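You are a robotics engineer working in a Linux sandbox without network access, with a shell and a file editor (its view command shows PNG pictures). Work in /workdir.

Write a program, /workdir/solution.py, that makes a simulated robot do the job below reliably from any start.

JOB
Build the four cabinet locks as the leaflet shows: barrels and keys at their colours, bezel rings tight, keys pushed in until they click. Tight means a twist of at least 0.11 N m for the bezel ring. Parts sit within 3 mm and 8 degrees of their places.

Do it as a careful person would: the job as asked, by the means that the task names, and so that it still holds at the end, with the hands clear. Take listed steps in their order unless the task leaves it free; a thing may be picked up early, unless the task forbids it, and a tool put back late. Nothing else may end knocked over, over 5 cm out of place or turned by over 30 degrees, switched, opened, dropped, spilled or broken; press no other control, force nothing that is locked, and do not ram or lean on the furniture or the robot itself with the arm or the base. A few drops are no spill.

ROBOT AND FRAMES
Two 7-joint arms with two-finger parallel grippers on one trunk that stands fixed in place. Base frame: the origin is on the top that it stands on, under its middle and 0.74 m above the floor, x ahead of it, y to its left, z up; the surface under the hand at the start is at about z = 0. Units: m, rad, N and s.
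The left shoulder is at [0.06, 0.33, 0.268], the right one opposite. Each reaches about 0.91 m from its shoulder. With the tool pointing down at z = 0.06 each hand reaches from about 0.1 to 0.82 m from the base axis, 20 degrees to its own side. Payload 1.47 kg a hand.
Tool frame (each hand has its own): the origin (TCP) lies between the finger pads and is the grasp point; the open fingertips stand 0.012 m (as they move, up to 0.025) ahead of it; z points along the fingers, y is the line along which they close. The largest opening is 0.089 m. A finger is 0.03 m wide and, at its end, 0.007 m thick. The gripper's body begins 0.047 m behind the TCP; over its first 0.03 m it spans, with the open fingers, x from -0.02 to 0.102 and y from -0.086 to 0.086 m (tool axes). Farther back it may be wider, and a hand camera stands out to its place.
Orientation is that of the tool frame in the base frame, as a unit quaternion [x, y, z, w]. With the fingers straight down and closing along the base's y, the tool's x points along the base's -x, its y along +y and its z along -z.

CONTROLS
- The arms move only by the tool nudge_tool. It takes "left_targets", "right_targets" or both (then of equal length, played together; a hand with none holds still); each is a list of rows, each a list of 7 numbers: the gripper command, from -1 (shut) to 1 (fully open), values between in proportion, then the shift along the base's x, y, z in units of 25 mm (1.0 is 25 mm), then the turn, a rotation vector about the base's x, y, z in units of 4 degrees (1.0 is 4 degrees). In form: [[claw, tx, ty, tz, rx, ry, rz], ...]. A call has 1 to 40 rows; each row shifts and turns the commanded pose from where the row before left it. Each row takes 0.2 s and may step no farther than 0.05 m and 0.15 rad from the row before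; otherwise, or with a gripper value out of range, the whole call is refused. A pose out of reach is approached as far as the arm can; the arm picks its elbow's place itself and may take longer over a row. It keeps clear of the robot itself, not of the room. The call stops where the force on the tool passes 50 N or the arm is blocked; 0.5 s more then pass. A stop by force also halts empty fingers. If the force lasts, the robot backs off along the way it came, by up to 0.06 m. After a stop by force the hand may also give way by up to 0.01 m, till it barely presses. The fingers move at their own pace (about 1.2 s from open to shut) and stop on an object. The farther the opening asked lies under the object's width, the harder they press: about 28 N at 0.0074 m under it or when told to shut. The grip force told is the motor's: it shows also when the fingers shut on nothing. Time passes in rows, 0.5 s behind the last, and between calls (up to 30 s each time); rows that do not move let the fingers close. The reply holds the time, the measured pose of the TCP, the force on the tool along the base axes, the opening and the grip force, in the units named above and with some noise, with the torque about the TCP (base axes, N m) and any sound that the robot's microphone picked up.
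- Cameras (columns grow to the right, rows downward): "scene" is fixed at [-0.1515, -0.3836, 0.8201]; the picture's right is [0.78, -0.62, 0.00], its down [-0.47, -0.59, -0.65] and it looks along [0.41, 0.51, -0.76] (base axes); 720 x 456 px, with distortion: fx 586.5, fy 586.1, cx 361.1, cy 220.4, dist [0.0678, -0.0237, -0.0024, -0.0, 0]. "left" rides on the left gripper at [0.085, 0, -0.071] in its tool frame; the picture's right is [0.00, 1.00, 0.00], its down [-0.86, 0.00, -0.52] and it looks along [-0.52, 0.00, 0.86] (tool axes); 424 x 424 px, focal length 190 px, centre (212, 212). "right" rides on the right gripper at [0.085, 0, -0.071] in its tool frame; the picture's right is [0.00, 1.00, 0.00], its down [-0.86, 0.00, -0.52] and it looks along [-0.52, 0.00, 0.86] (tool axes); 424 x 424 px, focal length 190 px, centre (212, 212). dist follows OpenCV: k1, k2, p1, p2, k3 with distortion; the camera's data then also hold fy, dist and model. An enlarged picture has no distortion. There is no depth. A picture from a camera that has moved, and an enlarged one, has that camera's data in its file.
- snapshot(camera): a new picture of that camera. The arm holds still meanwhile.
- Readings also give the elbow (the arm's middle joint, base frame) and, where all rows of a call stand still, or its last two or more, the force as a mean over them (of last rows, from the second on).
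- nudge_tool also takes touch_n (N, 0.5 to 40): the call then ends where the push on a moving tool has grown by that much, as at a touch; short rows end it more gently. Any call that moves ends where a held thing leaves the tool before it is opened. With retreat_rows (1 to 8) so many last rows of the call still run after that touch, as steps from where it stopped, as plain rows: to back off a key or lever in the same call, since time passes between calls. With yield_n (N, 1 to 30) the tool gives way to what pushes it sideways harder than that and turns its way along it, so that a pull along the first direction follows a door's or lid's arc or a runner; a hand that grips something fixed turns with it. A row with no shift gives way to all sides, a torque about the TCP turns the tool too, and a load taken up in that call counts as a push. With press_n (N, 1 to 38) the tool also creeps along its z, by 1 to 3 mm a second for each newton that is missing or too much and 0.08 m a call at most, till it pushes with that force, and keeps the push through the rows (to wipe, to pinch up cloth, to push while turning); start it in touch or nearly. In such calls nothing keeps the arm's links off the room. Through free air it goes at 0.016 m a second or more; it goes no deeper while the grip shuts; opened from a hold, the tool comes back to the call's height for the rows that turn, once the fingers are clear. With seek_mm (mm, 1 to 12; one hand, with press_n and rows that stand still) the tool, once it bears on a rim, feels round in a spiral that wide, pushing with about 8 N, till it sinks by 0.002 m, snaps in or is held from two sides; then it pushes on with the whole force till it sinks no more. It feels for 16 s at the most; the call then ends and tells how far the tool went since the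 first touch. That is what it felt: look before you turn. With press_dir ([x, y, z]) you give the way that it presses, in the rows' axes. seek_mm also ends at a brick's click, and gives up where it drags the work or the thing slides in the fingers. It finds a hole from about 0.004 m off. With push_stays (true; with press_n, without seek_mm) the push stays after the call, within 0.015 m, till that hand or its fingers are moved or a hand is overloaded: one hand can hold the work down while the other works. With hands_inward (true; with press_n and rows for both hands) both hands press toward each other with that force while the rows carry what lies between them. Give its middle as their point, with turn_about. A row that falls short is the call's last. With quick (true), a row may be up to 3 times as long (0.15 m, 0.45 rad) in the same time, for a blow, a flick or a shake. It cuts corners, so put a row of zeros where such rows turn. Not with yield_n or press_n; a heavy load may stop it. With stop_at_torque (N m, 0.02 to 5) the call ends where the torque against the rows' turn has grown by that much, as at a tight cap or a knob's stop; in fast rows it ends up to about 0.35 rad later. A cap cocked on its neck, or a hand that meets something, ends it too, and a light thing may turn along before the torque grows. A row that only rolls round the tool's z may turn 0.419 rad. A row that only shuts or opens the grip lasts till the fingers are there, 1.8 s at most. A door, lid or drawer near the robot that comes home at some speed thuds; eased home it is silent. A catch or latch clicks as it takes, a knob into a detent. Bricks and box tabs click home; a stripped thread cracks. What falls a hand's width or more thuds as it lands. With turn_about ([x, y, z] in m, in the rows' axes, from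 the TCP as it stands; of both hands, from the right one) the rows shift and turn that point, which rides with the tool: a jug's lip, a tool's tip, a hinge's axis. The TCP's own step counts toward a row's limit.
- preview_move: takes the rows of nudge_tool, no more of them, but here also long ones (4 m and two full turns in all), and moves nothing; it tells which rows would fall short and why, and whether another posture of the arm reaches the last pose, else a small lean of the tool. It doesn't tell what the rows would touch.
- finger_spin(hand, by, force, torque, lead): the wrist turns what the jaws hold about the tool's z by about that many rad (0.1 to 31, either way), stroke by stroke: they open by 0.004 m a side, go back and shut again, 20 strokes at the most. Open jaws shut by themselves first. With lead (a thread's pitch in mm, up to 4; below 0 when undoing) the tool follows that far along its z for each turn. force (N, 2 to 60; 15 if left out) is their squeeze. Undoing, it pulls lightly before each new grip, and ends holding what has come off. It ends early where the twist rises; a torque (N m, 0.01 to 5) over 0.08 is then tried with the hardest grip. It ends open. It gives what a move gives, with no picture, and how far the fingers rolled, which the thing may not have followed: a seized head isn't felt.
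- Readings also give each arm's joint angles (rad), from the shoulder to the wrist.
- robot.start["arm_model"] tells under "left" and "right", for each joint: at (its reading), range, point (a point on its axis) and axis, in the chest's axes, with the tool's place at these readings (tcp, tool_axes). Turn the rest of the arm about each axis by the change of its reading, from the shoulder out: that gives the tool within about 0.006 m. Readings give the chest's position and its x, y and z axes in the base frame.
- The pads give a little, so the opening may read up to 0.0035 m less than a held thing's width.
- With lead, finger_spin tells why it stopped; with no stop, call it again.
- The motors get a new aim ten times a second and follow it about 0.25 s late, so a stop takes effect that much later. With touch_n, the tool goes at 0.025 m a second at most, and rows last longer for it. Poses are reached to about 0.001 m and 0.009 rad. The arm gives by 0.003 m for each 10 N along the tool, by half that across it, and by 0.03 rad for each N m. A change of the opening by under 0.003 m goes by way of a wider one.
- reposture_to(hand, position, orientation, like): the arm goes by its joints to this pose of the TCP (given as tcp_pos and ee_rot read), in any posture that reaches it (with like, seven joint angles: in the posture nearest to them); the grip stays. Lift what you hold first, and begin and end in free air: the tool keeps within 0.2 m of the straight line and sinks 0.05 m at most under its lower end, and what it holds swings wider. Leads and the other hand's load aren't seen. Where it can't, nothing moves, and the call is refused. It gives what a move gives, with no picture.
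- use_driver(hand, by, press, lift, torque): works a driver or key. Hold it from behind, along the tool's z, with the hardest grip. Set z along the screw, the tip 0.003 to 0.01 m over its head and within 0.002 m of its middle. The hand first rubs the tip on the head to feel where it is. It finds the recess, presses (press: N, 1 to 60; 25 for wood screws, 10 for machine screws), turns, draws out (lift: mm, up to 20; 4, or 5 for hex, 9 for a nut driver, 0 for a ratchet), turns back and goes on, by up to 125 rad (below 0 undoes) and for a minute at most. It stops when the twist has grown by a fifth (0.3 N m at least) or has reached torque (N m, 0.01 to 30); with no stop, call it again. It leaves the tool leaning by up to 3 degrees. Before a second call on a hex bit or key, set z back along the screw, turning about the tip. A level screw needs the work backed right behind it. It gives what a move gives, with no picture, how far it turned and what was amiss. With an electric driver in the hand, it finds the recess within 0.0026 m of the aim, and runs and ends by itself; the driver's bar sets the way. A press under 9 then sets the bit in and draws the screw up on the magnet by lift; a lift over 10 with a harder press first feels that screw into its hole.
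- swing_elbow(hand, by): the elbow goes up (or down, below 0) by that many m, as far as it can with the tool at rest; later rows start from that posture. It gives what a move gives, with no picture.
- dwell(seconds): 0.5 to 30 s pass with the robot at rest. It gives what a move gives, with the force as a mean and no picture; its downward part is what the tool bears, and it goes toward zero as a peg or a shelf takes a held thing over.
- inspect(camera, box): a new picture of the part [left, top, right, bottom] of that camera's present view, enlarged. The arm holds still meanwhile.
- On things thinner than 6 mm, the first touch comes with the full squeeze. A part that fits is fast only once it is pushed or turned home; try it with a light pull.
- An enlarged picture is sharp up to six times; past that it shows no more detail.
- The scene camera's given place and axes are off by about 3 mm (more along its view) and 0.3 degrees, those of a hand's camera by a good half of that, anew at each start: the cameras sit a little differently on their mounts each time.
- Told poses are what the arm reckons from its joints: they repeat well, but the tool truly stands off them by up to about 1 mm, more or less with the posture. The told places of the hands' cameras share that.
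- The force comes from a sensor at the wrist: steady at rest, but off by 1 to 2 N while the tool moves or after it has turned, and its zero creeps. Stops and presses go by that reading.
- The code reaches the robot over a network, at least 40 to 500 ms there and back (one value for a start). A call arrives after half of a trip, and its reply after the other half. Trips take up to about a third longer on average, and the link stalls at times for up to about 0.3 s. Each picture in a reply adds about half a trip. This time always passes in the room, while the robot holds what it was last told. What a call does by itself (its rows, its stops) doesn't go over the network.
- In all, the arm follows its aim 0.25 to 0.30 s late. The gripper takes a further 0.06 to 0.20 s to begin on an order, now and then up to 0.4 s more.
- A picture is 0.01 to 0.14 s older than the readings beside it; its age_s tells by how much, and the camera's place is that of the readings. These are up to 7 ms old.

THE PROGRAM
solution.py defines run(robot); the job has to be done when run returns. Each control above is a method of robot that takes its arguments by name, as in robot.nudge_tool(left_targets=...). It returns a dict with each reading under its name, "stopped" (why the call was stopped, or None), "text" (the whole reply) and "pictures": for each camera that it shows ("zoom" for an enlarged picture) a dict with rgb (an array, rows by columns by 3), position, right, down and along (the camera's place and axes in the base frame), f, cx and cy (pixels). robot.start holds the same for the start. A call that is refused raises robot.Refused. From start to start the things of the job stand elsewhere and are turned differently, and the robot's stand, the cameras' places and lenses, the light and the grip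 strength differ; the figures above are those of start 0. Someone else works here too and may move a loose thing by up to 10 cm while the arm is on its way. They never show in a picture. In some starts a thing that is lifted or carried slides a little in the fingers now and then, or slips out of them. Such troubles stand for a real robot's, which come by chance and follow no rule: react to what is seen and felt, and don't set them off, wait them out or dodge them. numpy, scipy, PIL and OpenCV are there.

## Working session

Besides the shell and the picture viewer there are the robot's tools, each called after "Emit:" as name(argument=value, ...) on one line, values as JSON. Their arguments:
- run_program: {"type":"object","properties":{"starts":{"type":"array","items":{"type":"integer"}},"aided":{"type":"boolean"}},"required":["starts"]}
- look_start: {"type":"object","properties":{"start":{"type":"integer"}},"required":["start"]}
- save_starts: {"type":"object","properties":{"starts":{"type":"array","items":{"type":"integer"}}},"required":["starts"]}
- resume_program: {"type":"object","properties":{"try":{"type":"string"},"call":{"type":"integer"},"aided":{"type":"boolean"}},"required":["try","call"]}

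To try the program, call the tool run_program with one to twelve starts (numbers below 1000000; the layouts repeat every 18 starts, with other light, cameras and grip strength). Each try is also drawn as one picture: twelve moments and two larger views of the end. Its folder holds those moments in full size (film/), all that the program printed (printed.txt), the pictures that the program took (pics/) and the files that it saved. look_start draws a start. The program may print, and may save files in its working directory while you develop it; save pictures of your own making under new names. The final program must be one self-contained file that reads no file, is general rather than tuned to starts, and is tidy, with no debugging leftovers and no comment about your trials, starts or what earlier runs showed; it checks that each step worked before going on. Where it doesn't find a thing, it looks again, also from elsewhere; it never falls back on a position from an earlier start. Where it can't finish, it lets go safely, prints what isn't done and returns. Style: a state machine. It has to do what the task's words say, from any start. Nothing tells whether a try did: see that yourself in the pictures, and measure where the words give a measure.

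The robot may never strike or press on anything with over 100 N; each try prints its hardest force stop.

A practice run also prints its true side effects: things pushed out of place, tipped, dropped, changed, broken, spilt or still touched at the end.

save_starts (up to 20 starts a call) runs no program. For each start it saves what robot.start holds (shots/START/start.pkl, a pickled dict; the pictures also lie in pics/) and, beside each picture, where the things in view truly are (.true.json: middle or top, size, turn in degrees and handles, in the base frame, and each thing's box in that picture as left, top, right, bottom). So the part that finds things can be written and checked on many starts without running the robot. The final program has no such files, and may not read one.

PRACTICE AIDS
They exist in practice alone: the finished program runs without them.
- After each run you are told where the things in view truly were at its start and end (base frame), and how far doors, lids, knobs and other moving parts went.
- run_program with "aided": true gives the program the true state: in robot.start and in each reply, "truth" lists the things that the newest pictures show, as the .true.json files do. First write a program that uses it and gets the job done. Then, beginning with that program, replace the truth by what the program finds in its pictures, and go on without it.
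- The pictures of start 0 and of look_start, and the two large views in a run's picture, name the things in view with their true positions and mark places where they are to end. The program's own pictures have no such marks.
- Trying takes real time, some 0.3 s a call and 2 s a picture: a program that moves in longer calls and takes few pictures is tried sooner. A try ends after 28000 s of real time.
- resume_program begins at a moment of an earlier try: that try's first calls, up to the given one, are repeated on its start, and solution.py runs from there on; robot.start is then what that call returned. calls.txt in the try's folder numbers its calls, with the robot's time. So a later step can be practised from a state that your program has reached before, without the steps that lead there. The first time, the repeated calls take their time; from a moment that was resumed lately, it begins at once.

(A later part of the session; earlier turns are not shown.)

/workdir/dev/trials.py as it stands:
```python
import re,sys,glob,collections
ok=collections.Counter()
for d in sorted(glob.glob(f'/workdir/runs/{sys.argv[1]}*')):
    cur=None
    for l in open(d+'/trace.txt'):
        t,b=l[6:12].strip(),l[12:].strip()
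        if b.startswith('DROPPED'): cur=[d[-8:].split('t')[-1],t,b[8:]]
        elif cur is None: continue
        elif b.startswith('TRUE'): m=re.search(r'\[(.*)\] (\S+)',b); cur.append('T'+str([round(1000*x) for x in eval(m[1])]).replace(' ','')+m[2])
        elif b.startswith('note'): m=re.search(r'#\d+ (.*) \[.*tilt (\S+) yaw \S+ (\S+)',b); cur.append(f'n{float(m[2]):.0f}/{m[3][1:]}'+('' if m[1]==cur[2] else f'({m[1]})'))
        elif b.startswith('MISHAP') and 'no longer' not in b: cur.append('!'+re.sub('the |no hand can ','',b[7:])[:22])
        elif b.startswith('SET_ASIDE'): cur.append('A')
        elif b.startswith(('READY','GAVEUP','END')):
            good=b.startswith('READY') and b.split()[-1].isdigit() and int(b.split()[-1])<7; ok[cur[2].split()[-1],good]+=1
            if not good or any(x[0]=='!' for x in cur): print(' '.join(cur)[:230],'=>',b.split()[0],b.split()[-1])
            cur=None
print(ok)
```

```bash
cd /workdir; python dev/trials.py 030 | cut -c1-200; cat > dev/pk.sh <<'E'
#!/bin/bash
# pk.sh RUN_start "colour part" : trace of the picks of that part
cut -c7-150 /workdir/runs/$1/trace.txt | awk -v p="$2" '/ [A-Z_]+ #/{on=($0~p)} on' | grep -v -E "landed|SEARCH|RECOVER|REFUSED|CARRY|READY|CHECK|PICK|examined|  ! " | sed 's/stopped in row [0-9]* ([a-z]* hand): //; s/; the comm.*//; s/ q \[.*//; s/  */ /g'
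E
chmod +x dev/pk.sh; dev/pk.sh 030_start10 "red red key" | tail -12; echo; dev/pk.sh 030_start12 "red red key" | tail -8; echo; dev/pk.sh 030_start13 "red red key" | uniq -f1 | tail -42 | grep -v -E "load|shut|sight"
```

```text
10 1006 green barrel T[532,-259,7]88 n86/.66 !reach green barrel n85/.63 !green barrel is not wh n85/.62 => READY 0
12 960 green barrel T[386,-204,15]88 n87/.63 !reach green barrel n87/.59 !reach green barrel n87/.67 A T[430,-41,7]88 n86/.63(blue barrel) A n0/.78(blue barrel) => READY 0
16 1803 red key T[287,-276,11]90 n87/.51 A T[308,-282,11]90 n100/.57 !reach red key n91/.58 => READY 0
17 1700 yellow key T[367,-222,11]90 n96/.50 !reach yellow key n89/.50 !reach yellow key n89/.55 => READY 0
2 312 housing T[338,-53,14]100 n100/.75 !fingers missed housing T[405,-3,14]76 n76/.76 => READY 0
2 825 yellow barrel T[237,-173,15]88 n87/.66 !reach yellow barrel n87/.69 !reach yellow barrel n86/.68 => READY 0
5 1428 red key T[348,-329,11]90 T[355,-317,33]9 n89/.41 !reach red key n87/.56 !reach red key n96/.54 => READY 0
Counter({('housing', True): 26, ('ring', True): 13, ('key', True): 11, ('barrel', True): 7})
 1903 grasp left [370.5, 79.2, 30.8] tilt 152.1 yaw 124.0 held [13.5, 0.0, 23.8] tilt 120.0 yaw -90.0
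 1906 sight #1357 red key [0.0, -0.7, 0.0] 0.59
 1909 feel #1359 left 0.2 off [0.2, -0.9] F [-0.1, 0.2, 0.1] w 32.0
 1910 shut 23.7 F [0.0, 0.4, 0.2]
 1914 load #1364 [-0.1, -0.0, -0.1] swing 1.7 True
 1922 INSERT #1372 red red key
 1923 load #1374 [-0.1, 0.0, 0.0] swing 1.0 True
 1924 sight #1376 bezel ring [-1.0, 0.6, 0.0] 0.75
 1924 fit_spin 0.80 yaw -0.7
 1928 feel #1378 left 0.0 off [0.7, -0.2] F [0.0, 0.2, -0.2] w 23.7
 1945 check #1388 red key [-10.5, 0.1, 11.0] tilt 16.0 yaw -1.4 0.84
 1945 MISHAP the red key does not sit in its place

 1708 INSERT #1036 red red key
 1709 load #1038 [0.1, -0.0, 0.1] swing 0.4 True
 1710 sight #1040 bezel ring [-0.4, -0.3, 0.0] 0.75
 1710 fit_spin 0.84 yaw -2.8
 1715 feel #1042 left -0.1 off [0.4, -0.1] F [0.8, 0.4, 0.4] w 23.6
 1730 check #1052 red key [-9.7, -0.7, 11.2] tilt 16.5 yaw -3.1 0.86
 1730 MISHAP the red key does not sit in its place
 1746 note #1061 red key [286.0, 82.0, 74.8] tilt 0.0 yaw -2.6 0.39

 2046 TRUE [0.297, 0.129, 0.034] 13 red barrel
 2046 TRUE [0.297, 0.13, 0.029] 12 lock housing
 2052 check #1038 red key [10.0, -0.7, -4.6] tilt 4.5 yaw -46.6 0.32
 2062 check #1043 red key [10.6, 5.2, -11.2] tilt 4.1 yaw -2.8 0.28
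 2066 check #1046 red key [13.9, -2.6, -13.2] tilt 17.1 yaw 60.5 0.36
 2066 MISHAP the red key does not sit in its place
 2088 note #1055 red key [305.6, 132.1, 57.1] tilt 76.6 yaw 170.5 0.36
 2451 grasp left [309.3, 141.4, 80.0] tilt 133.2 yaw 86.0 held [10.0, 0.0, 23.0] tilt 150.0 yaw -90.0
 2459 feel #1269 left -0.2 off [0.3, 0.1] F [0.5, -0.1, -0.3] w 32.1
 2471 INSERT #1276 red red key
 2475 fit_spin 0.77 yaw 1.1
 2480 feel #1282 left 19.5 off [1.0, -0.2] F [-0.2, -0.1, 0.3] w 22.8
 2485 feel #1285 left 18.0 off [0.8, -0.3] F [0.1, 0.1, 0.2] w 22.5
 2490 feel #1288 left 17.7 off [-0.1, -0.3] F [-0.2, 0.6, 0.9] w 22.8
 2495 feel #1291 left 15.0 off [0.7, -0.4] F [0.0, 0.0, -0.3] w 22.8
 2501 feel #1294 left 1.7 off [0.4, -0.9] F [-0.3, -2.7, 3.4] w 22.5
 2516 check #1303 red key [9.3, 1.7, -9.2] tilt 5.8 yaw -14.8 0.35
 2521 check #1306 red key [5.1, -8.1, -8.8] tilt 2.4 yaw -3.0 0.33
 2531 check #1310 red key [7.1, -6.5, -5.0] tilt 1.6 yaw 7.2 0.35
 2531 MISHAP the red key does not sit in its place
 2550 note #1319 red key [302.8, 128.5, 56.1] tilt 83.7 yaw 169.0 0.38
 2567 grasp left [304.7, 138.1, 80.0] tilt 126.3 yaw 79.0 held [13.5, -0.0, 22.0] tilt 150.0 yaw -90.0
 2575 feel #1327 left 0.3 off [-0.0, 0.3] F [-0.2, 0.0, 0.7] w 31.5
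 2580 MISHAP the left hand was stopped: the held thing left the tool
 2590 TRUE [0.378, 0.202, 0.003] 90 red key
 2595 check #1339 red key [-6.2, -5.2, -13.2] tilt 1.3 yaw 48.5 0.16
 2603 check #1343 red key [2.8, -3.1, -21.4] tilt 4.9 yaw -60.4 0.18
 2608 check #1346 red key [-5.9, -0.0, -14.7] tilt 2.5 yaw -0.5 0.21
 2608 MISHAP the red key does not sit in its place
 2645 note #1365 red key [362.8, 203.6, 3.9] tilt 89.9 yaw -93.6 0.53
 2645 MISHAP no hand can reach the red key
 2672 note #1375 red key [362.9, 203.8, 3.5] tilt 89.8 yaw -94.0 0.55
 2672 MISHAP no hand can reach the red key
 2687 FINISH #1382 red red key
 2697 END mishaps 16 cpu 209 MB 277 [3, 4, 4, 4]
```

```bash
cd /workdir && dev/pk.sh 030_start10 "green green barrel" | grep -E "grasp|sight|MISH" | sed -n 4,12p; echo; grep -m1 -A14 "PICK.*blue bezel" runs/030_start10/trace.txt | cut -c7-140; grep -E "note.*(green barrel|key)" runs/030_start10/trace.txt | cut -c7-100 | sed -n '1,6p;12,14p'; dev/pk.sh 030_start16 "red red key" | sed -n 8,20p
```

```text
 1019 MISHAP no hand can reach the green barrel
 1040 grasp right [518.0, -261.2, 34.1] tilt 142.5 yaw -14.4 held [26.2, -0.0, 15.6] tilt 60.0 yaw 28.2
 1042 sight #777 green barrel [0.6, -1.0, -0.0] 0.31
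 1042 MISHAP the green barrel is not where it was
 1118 grasp right [518.5, -261.2, 34.4] tilt 141.8 yaw -13.2 held [26.2, 0.0, 15.6] tilt 60.0 yaw 28.2
 1120 sight #840 green barrel [0.8, -0.5, -0.0] 0.33
 1120 MISHAP the green barrel is not where it was
 1139 grasp right [518.7, -261.1, 34.5] tilt 141.7 yaw -12.7 held [26.2, 0.0, 15.7] tilt 60.0 yaw 28.2
 1140 sight #853 green barrel [1.2, -1.7, -0.0] 0.30

 1490 PICK #1002 blue bezel ring
 1500   grasp right [182.0, 253.0, 29.3] tilt 172.0 yaw -40.3 held [0.6, 0.0, 23.0] tilt 172.0 yaw 60.2 q [1.3, 0.5, 0.02, 1.76, 0.17,
 1502   sight #1009 bezel ring [-0.6, 0.1, 0.0] 0.90
 1505   feel #1011 left 0.2 off [0.2, -0.2] F [-0.2, 0.1, 0.1] w 37.3
 1507   shut 28.3 F [0.0, -0.1, 0.0]
 1513   shut 0.0 F [0.1, 0.1, -0.4]
 1513 DROPPED bezel ring
 1513 CARRY #1017 blue bezel ring
 1514   TRUE [0.195, 0.271, 0.007] 180 bezel ring
 1514 MISHAP the bezel ring is no longer in the fingers
 1514 RECOVER #1019 blue bezel ring
 1536   note #1033 bezel ring [195.4, 270.7, 6.5] tilt 0.0 yaw -149.1 0.65
 1536   examined #1033 [182.8, 250.8, 20.0]
 1536 SEARCH #1033 blue bezel ring
 1536 PICK #1033 blue bezel ring
  170   note #111 green barrel [558.7, -254.3, 17.0] tilt 0.0 yaw -105.5 0.79
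  224   note #155 yellow key [407.8, -316.2, 48.0] tilt 0.0 yaw -0.6 0.57
  230   note #161 blue key [353.4, -316.1, 48.0] tilt 0.0 yaw 0.0 0.55
  237   note #167 red key [299.2, -316.4, 48.0] tilt 0.0 yaw -0.0 0.56
  244   note #173 green key [245.3, -316.3, 48.0] tilt 0.0 yaw -0.3 0.57
 1019   note #763 green barrel [533.1, -258.7, 7.0] tilt 86.4 yaw 160.7 0.66
 1191   note #888 green barrel [532.7, -259.3, 7.4] tilt 84.6 yaw 157.7 0.62
 1856   note #1324 red key [304.4, -371.9, 5.5] tilt 106.1 yaw -1.6 0.54
 1895   note #1351 red key [370.0, 79.8, 3.4] tilt 87.9 yaw -146.0 0.56
 1804 MISHAP the red key is no longer in the fingers
 1827 note #1007 red key [273.3, -272.3, 11.6] tilt 86.8 yaw 75.2 0.51
 1838 grasp right [278.4, -273.6, 37.8] tilt 138.2 yaw 165.2 held [-13.5, 0.0, 23.0] tilt 135.0 yaw 90.0
 1841 sight #1012 red key [0.7, -0.1, -0.0] 0.54
 1845 feel #1014 left 1.1 off [0.0, -0.2] F [-0.4, 0.5, 1.0] w 32.0
 1848 shut 23.0 F [-0.2, 0.2, 0.2]
 1852 load #1020 [-3.7, 0.1, 3.9] swing 0.2 True
 1852 SET_ASIDE #1020 red red key
 1853 load #1022 [-0.0, -0.0, -0.0] swing 0.3 True
 1873 feel #1034 left 1.3 off [-0.1, -0.0] F [0.1, -0.2, -0.2] w 23.0
 1880 TRUE [0.308, -0.282, 0.011] 90 red key
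 1885 note #1043 red key [301.0, -295.0, 12.8] tilt 99.9 yaw -30.5 0.57
 1885 MISHAP no hand can reach the red key
```

```bash
cd /workdir && cat mk.sh && wc -l src/* && cat src/90_job*
```

```text
#!/bin/sh
# mk.sh [extra dev files]: builds solution.py
cd /workdir && cat src/*.py "$@" > solution.py && python -c "import ast;ast.parse(open('solution.py').read())"
   130 src/10_geometry.py
   158 src/20_shapes.py
   246 src/30_vision.py
   248 src/40_arm.py
   236 src/50_room.py
   116 src/60_bench.py
   198 src/70_parts.py
   196 src/80_scout.py
   145 src/85_grasps.py
   503 src/90_job.py
  2176 total
# ---------------------------------------------------------------------------- the job

THREAD_PITCH, TIGHT_TORQUE, GENTLE_TORQUE = 1 * MM, 0.17, 0.08
SKEW_TOLERANCE = 4
TRIES_PER_STEP = 8

# A step of the leaflet.  Heights of the part's origin: where it is set down and where it ends.
# entry: how far above its seat it meets the lock; slack: how far above it it may be let go;
# force: the push (N) with which it is set in; built: its kind once it is in.
Step = collections.namedtuple("Step", "kind seat end entry slack force built")
STEPS = (Step(HOUSINGS, 0.0275, 0.0275, 0.012, 0.005, 12, SEATED_HOUSINGS),
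         Step(BARRELS, 0.032, 0.0323, 0.0303, 0.019, 4, SEATED_BARRELS),
         Step(RINGS, 0.0485, 0.045, 0.007, 0.002, 4, RINGS),
         Step(KEYS, 0.064, 0.064, 0.027, 0.016, 13, SEATED_KEYS))


class Lock:
    """One nest of the fixture and what has been built in it.

    pending: the height of a part that is in the lock but has not passed its check, else None;
    fast: whether that part has been tightened or has clicked, where it has to;
    skew: how far the barrel's slot, or the key in it, is turned from where the leaflet has it.
    """

    def __init__(self, colour, base):
        self.colour, self.base = colour, base
        self.stack = [Part(NESTS, None, base @ shift(NEST.origin * MM * Z))]
        self.pending, self.fast, self.skew = None, False, 0.0
        self.failures, self.trouble = 0, None

    done = property(lambda self: len(self.stack) - 1)
    step = property(lambda self: STEPS[self.done])
    open = property(lambda self: self.done < len(STEPS) and self.failures < TRIES_PER_STEP)

    def fail(self, trouble, weight=1.0):
        self.failures, self.trouble = self.failures + weight, trouble

    def expect(self):
        """Notes that its next part may be in it from now on."""
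        self.pending, self.fast = self.step.seat, self.step.kind in (HOUSINGS, BARRELS)

    def needs(self):
        """The sorts of the parts that it still lacks, in their order."""
        return [(step.kind, None if step.kind.paint is None else self.colour) for step in STEPS[self.done:]]

    def place(self, height):
        """The pose of its next part at that height."""
        return self.base @ shift(height * Z)

    def note_skew(self, pose):
        self.skew = half_turn(heading((inv(self.base) @ pose)[:3, 0]))

    def read_slot(self, views, point):
        """Notes how the views show the slot near that point to be turned; gives its place."""
        guess = moved_to(self.base, np.r_[point[:2], STEPS[1].end])
        slot = max((fit_spin(view, SLOT, guess, 0.8) for view in views), key=lambda found: found[0])[1]
        self.note_skew(slot)
        return at(slot)

    def seat(self):
        """The pose in which its next part has to be set down."""
        return self.place(self.step.seat) @ turn(Z, self.skew if self.step.kind is KEYS else 0)

    def contains(self, part):
        """Whether the part is its next one and stands in it; the farther out, the more it may lean."""
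        step = self.step
        error = inv(self.place(step.seat)) @ part.pose
        out = max(error[2, 3], 0)
        return (part.kind in (step.kind, step.built) and part.colour == self.needs()[0][1] and out < step.entry - 3 * MM
                and norm(at(error)[:2]) < 4 * MM + 0.7 * out and tilt(error) < 10 + 0.5 * out / MM)

    def hindered_by(self, part):
        """Whether a loose part stands where the fingers go when they set in the next one."""
        points = carry(inv(self.base), np.concatenate(part.pieces()))
        top = self.stack[-1].pose[2, 3] + self.stack[-1].kind.top
        return ((norm(points[:, :2], axis=1) < 0.033) & (points[:, 2] > top + 3 * MM)).any()


class State(enum.Enum):
    SURVEY = enum.auto()
    CHOOSE = enum.auto()
    SEARCH = enum.auto()
    PICK = enum.auto()
    SET_ASIDE = enum.auto()
    CARRY = enum.auto()
    INSERT = enum.auto()
    STRAIGHTEN = enum.auto()
    TIGHTEN = enum.auto()
    PRESS_HOME = enum.auto()
    CHECK = enum.auto()
    RECOVER = enum.auto()
    FINISH = enum.auto()
    DONE = enum.auto()


class Job:
    """The state machine.  Each state is the method of its name, which returns the next state."""

    def __init__(self, robot):
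        self.robot = robot
        self.hands = [Hand(robot, name) for name in HANDS]
        self.scout = Scout(self.hands)
        self.room = self.scout.room
        self.locks, self.tried = [], []
        self.hand, self.lock, self.part, self.last_seen = self.hands[0], None, None, HUB
        self.mishaps = 0

    def run(self):
        state = State.SURVEY
        while state is not State.DONE:
            try:
                state = getattr(self, state.name.lower())()
            except (Mishap, self.robot.Refused) as trouble:
                state = self.after(trouble)

    def after(self, trouble):
        """Counts a mishap, a hard knock many times over; gives the state that follows it."""
        self.mishaps += 20 if "passed its limit" in str(trouble) else 1
        if self.lock:
            self.lock.fail(str(trouble))
        return State.RECOVER if self.mishaps < (60 if self.locks else 3) else State.FINISH

    # States

    def survey(self):
        """Maps the bench, calibrates the cameras and finds the parts."""
        scout = self.scout
        views = scout.overviews(TILES)
        if not scout.map_bench(views):
            views += scout.overviews(WIDER_TILES)
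            if not scout.map_bench(views):
                raise Mishap("the fixture was not found")
        scout.calibrate(views)
        self.locks = [Lock(colour, scout.fixture @ shift(y * MM * Y)) for colour, y in zip(scout.colours, NEST_ROW)]
        scout.find_cups(views)
        scout.hunt(views, self.wanted())
        return State.CHOOSE

    def choose(self):
        """Takes the next step in the leaflet's order and the part for it, or a part that is in its way."""
        locks = [lock for lock in self.locks if lock.open]
        if not locks:
            return State.FINISH
        parts = self.scout.parts
        self.lock = lock = min(locks, key=lambda lock: (
            not lock.pending, lock.done, lock.failures > 2, any(map(lock.hindered_by, parts))))
        for part in filter(lock.contains, parts):
            self.scout.forget(part)
            lock.expect()
        if lock.pending:
            return State.CHECK
        fitting = [part for part in parts if part.sort == lock.needs()[0]]
        if not fitting:
            return State.SEARCH
        self.part = min(list(filter(lock.hindered_by, parts)) or fitting,
                        key=lambda part: min(norm(at(part.pose) - at(other.base)) for other in self.locks))
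        return State.PICK

    def search(self):
        """Looks for missing parts: where one was last seen, then over ever more of the bench."""
        scout = self.scout
        for spots in ([self.last_seen], TILES, WIDER_TILES):
            if not scout.missing(self.wanted()) or scout.hunt(scout.overviews(spots), self.wanted()):
                return State.CHOOSE
        if not any(part.sort == self.lock.needs()[0] for part in scout.parts):
            self.lock.fail(f"the {self.lock.step.kind.name} was not found", TRIES_PER_STEP / 2)
        return State.CHOOSE

    def pick(self):
        """Comes over the part, sees that it is still there, grips it and lifts it."""
        part = self.part
        self.last_seen = at(part.pose)
        grasp, width = self.reach_grasp(part)
        hand = self.hand
        self.tried.append(grasp)
        hand.set_opening(width + PLAY)
        seen = sight(hand, part, 0.004)[0]
        if seen.score < 0.55 * part.score:
            raise Mishap(f"the {part} is not where it was")
        grasp = seen.pose @ inv(part.pose) @ grasp
        hover, near, _ = approach(grasp, part.kind.lift)
        hand.move(near)
        if hand.feel(grasp, 4, SHORT_STRIDE) > 3 * MM:
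            raise Mishap(f"the fingers met something above the {part}")
        if hand.stopped:
            hand.move(shift(1.5 * MM * Z) @ hand.aim)
        hand.set_opening(0)
        hand.span, hand.held = width, inv(hand.pose) @ seen.pose
        hand.held[1, 3] = 0
        if not hand.holds():
            raise Mishap(f"the fingers missed the {part}")
        hand.load, hand.turn_score = part, 0.0
        self.scout.forget(part)
        hand.move(near, hover)
        self.tried.pop()
        return State.CARRY if part.sort == self.lock.needs()[0] else State.SET_ASIDE

    def set_aside(self):
        """Stands the held part on a free spot, else lays it there, so that it can be taken with a better grasp."""
        hand = self.hand
        measure_load(hand)
        for lean in (0, 90, 180):
            chain = self.bring(*self.ways_aside(hand.load, hand.held, hand.span, lean))
            if chain is not None:
                break
        else:
            raise Mishap(f"the {hand.load} cannot be brought to a free spot")
        hover, near, goal = chain
        self.tried.append(goal)
        hand.move(near)
        if hand.feel(shift(-3 * MM * Z) @ goal, 3) > 0.014 and hand.load.kind is not KEYS:
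            raise Mishap("the free spot was taken")
        if not lean:
            self.tried.pop()
        self.release(hover)
        self.lock.fail("its part could not be brought into place", 0.5)
        self.scout.examine(self.last_seen, self.wanted())
        return State.SEARCH

    def carry(self):
        """Brings the held part over its lock, turned as it has to go in."""
        hand = self.hand
        turn_known = measure_load(hand)
        return State.SET_ASIDE if self.bring(*self.ways_in(hand.held, hand.span, turn_known)) is None else State.INSERT

    def insert(self):
        """Lines the held part up with the lock as the camera sees both, and feels it in."""
        hand, lock, step = self.hand, self.lock, self.lock.step
        measure_load(hand)
        seat, upright = self.sight_seat(), pointed(hand.aim @ hand.held, Z)
        twist = half_turn(heading(seat[:3, 0]) - heading(upright[:3, 0]))
        if step.kind is not RINGS and abs(twist) < 30:
            upright = upright @ turn(Z, twist)
        seat = moved_to(upright, at(seat))
        short = shortfall(self.room, (seat @ inv(hand.held))[None], hand.span)[0]
        lock.expect()
        for x, y, spin in PROBES[step.kind]:
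            goal = seat @ shift([x * MM, y * MM, 0]) @ turn(Z, spin) @ inv(hand.held)
            above = shift((step.entry + 4 * MM) * Z) @ goal
            hand.move(above)
            hand.feel(shift((short or -3 * MM) * Z) @ goal, step.force)
            hand.check_load()
            if hand.pose[2, 3] - goal[2, 3] < step.slack + MM:
                break
            hand.move(above)
        else:
            raise Mishap(f"the {hand.load} did not go in")
        lock.fast |= step.kind is KEYS and "snap" in hand.text
        self.release(approach(goal, step.entry + 0.02)[0])
        return State.TIGHTEN if step.kind is RINGS else State.CHECK

    def straighten(self):
        """Turns the barrel straight, gently: by its cap or, once the key is in, by the key."""
        lock, step = self.lock, self.lock.step
        height, opening = (-0.002, 0.016) if step.kind is KEYS else (0.0142, 0.018)
        half = turn(Z, lock.skew / 2)
        part = Part(step.built, lock.needs()[0][1], lock.place(step.end) @ half @ half)
        hover, near, grasp = self.come_over(part, shift(height * Z) @ inv(half), opening)
        hand = self.hand
        hand.move(near @ inv(half))
        if hand.feel(shift(-3 * MM * Z) @ grasp @ inv(half), 3, MM) > 5 * MM:
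            raise Mishap(f"the fingers met something above the {part}")
        hand.move(shift(1.2 * MM * Z) @ hand.aim)
        hand.set_opening(0)
        hand.glide(hand.aim @ half @ half, SHORT_STRIDE, stop_at_torque=GENTLE_TORQUE)
        self.release(hover @ half)
        return State.CHECK

    def tighten(self):
        """Screws the ring down until it is tight; one that got tight too early is first backed off."""
        lock = self.lock
        hover, near, grasp = self.come_over(Part(RINGS, None, lock.place(lock.pending)), shift(-0.0035 * Z), 0.0376)
        hand = self.hand
        hand.move(near)
        if hand.feel(grasp, 4, SHORT_STRIDE) > 2 * MM:
            raise Mishap("the fingers met something above the bezel ring")
        if lock.fast:
            hand.screw(-1, THREAD_PITCH)
        lock.fast = any(hand.screw(4.9, THREAD_PITCH, torque=TIGHT_TORQUE) for _ in range(2))
        hand.move(moved_to(hand.aim, at(hover)))
        return State.CHECK

    def press_home(self):
        """Pushes the part in the lock home with the shut fingertips; a key, which may lean, is held by its edges."""
        lock, step = self.lock, self.lock.step
        height, spins, opening = step.kind.top + 3 * MM, AROUND, SLIM_OPENING
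        if step.kind is KEYS:
            height, spins, opening = -3 * MM, (90 + lock.skew, 270 + lock.skew), 0.056
        chains = ways_down(lock.place(lock.pending + height), spins)
        hover, near, start = chains[self.reach(self.hands, chains, np.zeros(len(chains)), opening, "the lock")]
        hand = self.hand
        hand.set_opening(opening)
        hand.move(near)
        if hand.feel(start, 4, SHORT_STRIDE) > 4 * MM:
            raise Mishap(f"the fingers met something above the {step.kind.name}")
        hand.set_opening(0)
        hand.feel(shift((step.end - lock.pending - 8 * MM) * Z) @ start, step.force)
        lock.fast |= bool(hand.stopped) or "snap" in hand.text
        self.release(hover)
        return State.CHECK

    def check(self):
        """Looks from two sides at whether the part sits as it should, and has it mended if not."""
        lock, step = self.lock, self.lock.step
        place = lock.place(step.end)
        seen, views = self.scout.verify(Part(step.built, lock.needs()[0][1], place))
        if seen.score < 0.42 or not lock.contains(seen):
            lock.pending, self.last_seen = None, at(place)
            raise Mishap(f"the {seen} does not sit in its place")
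        if step.kind in (BARRELS, RINGS):
            lock.read_slot(views, at(seen.pose))
        elif step.kind is KEYS:
            lock.note_skew(seen.pose)
        lock.pending, remedy = seen.pose[2, 3], None
        if lock.pending - place[2, 3] > 2.4 * MM or not lock.fast:
            remedy = State.TIGHTEN if step.kind is RINGS else State.PRESS_HOME
        elif step.kind in (BARRELS, KEYS) and abs(lock.skew) > SKEW_TOLERANCE + lock.failures / 2:
            remedy = State.STRAIGHTEN
        if remedy:
            lock.fail(f"the {seen} is in, but not as it should be")
            return remedy if lock.open else State.CHOOSE
        lock.stack.append(Part(*seen.sort, place))
        lock.pending, lock.failures = None, 0
        self.scout.fixed.append(lock.stack[-1])
        self.scout.refresh()
        return State.CHOOSE

    def recover(self):
        """Backs off after a mishap; goes on with the part if it is still held, else looks for it."""
        hand, lock = self.hand, self.lock
        if hand.load and not hand.holds():
            hand.load, self.last_seen = None, carry(hand.pose, TIP * Z) * [1, 1, 0] + 0.02 * Z
            if norm(self.last_seen - at(lock.base)) < 0.04:
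                lock.expect()
        if lock and lock.failures > TRIES_PER_STEP + 1:
            self.put_down()
        if not hand.load and not hand.opening:
            hand.set_opening(hand.width + PLAY)
        for low in self.hands:
            if low.pose[2, 3] < 0.14:
                low.glide(moved_to(low.aim, at(low.aim) * [1, 1, 0] + 0.15 * Z), touch_n=15)
        if hand.load:
            if not lock.open or hand.load.sort != lock.needs()[0]:
                return State.SET_ASIDE
            lock.pending = None
            return State.CARRY if int(lock.failures) % 2 or hand.load.kind is KEYS else State.SET_ASIDE
        if not lock or lock.pending:
            return State.CHOOSE if self.locks else State.SURVEY
        self.scout.forget(self.part)
        self.scout.examine(self.last_seen, self.wanted())
        return State.SEARCH

    def finish(self):
        """Lets go, takes the hands back to where they began and tells what is not done."""
        try:
            self.put_down()
            for hand in self.hands:
                self.room.park(hand)
            for hand in self.hands:
                self.room.travel(hand, *hand.home)
        except (Mishap, self.robot.Refused) as trouble:
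            print(f"The hands could not be taken back: {trouble}")
        if not self.locks:
            print("Not done: no lock is built, as the fixture could not be surveyed.")
        for lock in self.locks:
            if lock.needs():
                lacking = ", ".join(kind.name for kind, _ in lock.needs())
                print(f"Not done: the {lock.colour} lock lacks its {lacking} ({lock.trouble or 'not begun'}).")
        return State.DONE

    # What the states share

    def wanted(self):
        return [sort for lock in self.locks if lock.open for sort in lock.needs()]

    def shunned(self, tools):
        """A cost for tool poses like those at which something has gone wrong before."""
        return sum(4.0 * ((norm(at(tools) - at(tried), axis=1) < 0.02) & (angle(tools[:, :3, 0], tried[:3, 0]) < 40))
                   for tried in self.tried)

    def reach(self, hands, chains, costs, opening, what, preferred=None):
        """Brings one of the hands to the start of one of the chains of poses; gives its number."""
        options = functools.partial(self.room.options, hands, chains, costs, tool_points(hands[0], opening))
        reached = preferred and self.room.reach((option for option in options() if preferred(*option)), chains)
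        reached = reached or self.room.reach(options(), chains)
        if not reached:
            raise Mishap(f"no hand can reach {what}")
        self.hand = reached[0]
        return reached[1]

    def bring(self, chains, costs):
        """Takes the hand with its load to the start of one of the chains of poses; gives that chain, or None."""
        hand, room = self.hand, self.room
        reached = room.reach(room.options([hand], chains, costs, tool_points(hand, hand.span + PLAY)), chains)
        return reached and chains[reached[1]]

    def reach_grasp(self, part):
        """Brings a hand over a grasp, if possible one from which the part can be stood up.

        Gives the grasp's pose and width.
        """
        room, opening = self.room, GRIPS[part.kind][0].width * MM + PLAY
        self.scout.refresh(part)
        tools, widths, costs = grasps(room, part, [0])
        costs = np.where(costs + self.shunned(tools) < 6, costs, np.inf)
        if not any(room.options(self.hands, approach(tools), costs, tool_points(self.hand, opening))):
            tools, widths, costs = grasps(room, part, PITCHES)
        self.scout.refresh()
        helds, verdicts = inv(tools) @ part.pose, {}

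        def stands(hand, index, _):
            held, span = helds[index], widths[index]
            grasp = (hand, span, round(pitch_of(held)), *at(held).round(3))
            if grasp not in verdicts:
                points = tool_points(hand, span + PLAY)
                ways = [self.ways_in(held, span, part.kind is KEYS)] if part.sort == self.lock.needs()[0] else []
                ways += [self.ways_aside(part, held, span)] if part.kind is not KEYS or not ways else []
                verdicts[grasp] = any(any(room.options([hand], *way, points)) for way in ways)
            return verdicts[grasp]

        chains = approach(tools, part.kind.lift)
        index = self.reach(self.hands, chains, costs + self.shunned(tools), opening, f"the {part}", stands)
        return tools[index], widths[index]

    def ways_in(self, held, span, turn_known):
        """Chains of tool poses that set a part held like that into the lock, and their costs."""
        step = self.lock.step
        tools = np.array([self.lock.seat() @ turn(Z, spin) @ inv(held) for spin in AROUND])
        astray = {HOUSINGS: np.inf, BARRELS: 8, RINGS: 0, KEYS: np.inf}[step.kind]
        costs = np.where(turn_known & (np.array(AROUND) % 180 == 0), 0, astray)
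        return approach(tools, step.entry + 0.006), costs + release_costs(self.room, tools, span, step.slack)

    def ways_aside(self, part, held, span, lean=0):
        """Chains of tool poses that set a part down, leaning that far, and their costs."""
        room, pitch = self.room, pitch_of(held)
        if part.kind is KEYS and not lean:
            places = [thing.pose @ turn(Z, spin) for thing in self.scout.fixed for spin in (0, 180)
                      if thing.kind is HOLDERS and not thing.among(self.scout.parts)]
        else:
            rest = turn(Y, np.copysign(lean, pitch)) @ pointed(tool_turn(0, pitch) @ held, Z)
            places = [shift(spot + part.kind.depth(rest) * Z) @ turn(Z, spin) @ moved_to(rest, np.zeros(3))
                      for spot in free_spots(room, at(part.pose)) for spin in AROUND[::2]]
        tools = np.reshape(places, (-1, 4, 4)) @ inv(held)
        costs = release_costs(room, tools, span, (8 if lean else 2) * MM) + self.shunned(tools)
        return approach(tools), costs + (retake_costs(room, places) if lean and places else 0)

    def sight_seat(self):
        """The pose in which the next part has to be set down, as the hand's camera sees the lock.

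        If the lock keeps looking wrong, its last part has to be checked again.
        """
        lock = self.lock
        below, view = sight(self.hand, lock.stack[-1], 0.004)
        if below.score < 0.3:
            if lock.done and lock.failures > 1:
                self.scout.fixed.remove(lock.stack.pop())
                lock.pending, lock.fast = lock.step.end, True
            raise Mishap(f"the {lock.colour} lock does not look as it was left")
        middle = lock.read_slot([view], at(below.pose)) if lock.step.kind is KEYS else at(below.pose)
        return moved_to(lock.seat(), np.r_[middle[:2], lock.step.seat])

    def come_over(self, part, grip, opening):
        """Brings a hand straight over the part that stands in the lock, and looks at it.

        Gives the chain of tool poses that takes the fingertips to grip, a pose in the part's frame.
        """
        chains = ways_down(part.pose @ grip, GRIPS[self.lock.step.kind][0].spins)
        index = self.reach(self.hands, chains, np.zeros(len(chains)), opening, f"the {part}",
                           lambda hand, index, posture: abs(posture[6]) < 1.2)
        self.hand.set_opening(max(opening, SLIM_OPENING))
        seen = sight(self.hand, part, 0.003)[0]
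        offset = at(seen.pose) - at(part.pose)
        if seen.score < 0.4 or norm(offset) > 0.004:
            raise Mishap(f"the {part} does not sit in its place")
        self.hand.set_opening(opening)
        return shift(offset) @ chains[index]

    def put_down(self):
        """Lowers what the hand holds, if anything, until it rests, and lets go."""
        hand = self.hand
        if hand.load:
            hand.feel(moved_to(hand.aim, at(hand.aim) * [1, 1, 0]), 3, SHORT_STRIDE)
            self.release(shift(0.1 * Z) @ hand.aim)

    def release(self, hover):
        """Lets go of the held part and backs off, first straight up."""
        hand = self.hand
        if hand.load:
            hand.load, self.last_seen = None, at(hand.pose @ hand.held)
        hand.set_opening(hand.width + PLAY)
        hand.move(shift(0.025 * Z) @ hand.aim, hover)


# Where a part is tried in turn if it does not go in: x and y in mm, and its turn in degrees.
CROSS = [(0, 0, 0), (1.3, 0, 0), (-1.3, 0, 0), (0, 1.3, 0), (0, -1.3, 0)]
TWISTS = [(0, 0, spin) for spin in (-6, 6, -12, 12, -20, 20)]
PROBES = {HOUSINGS: CROSS[:1] + TWISTS[:2] + CROSS[1:3] + TWISTS[2:4] + CROSS[3:] + TWISTS[4:],
          BARRELS: CROSS, RINGS: CROSS,
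          KEYS: [(x, y, 0) for y in (0, 1.3, -1.3) for x in (0, 2.5, -2.5)]}


def run(robot):
    Job(robot).run()
```

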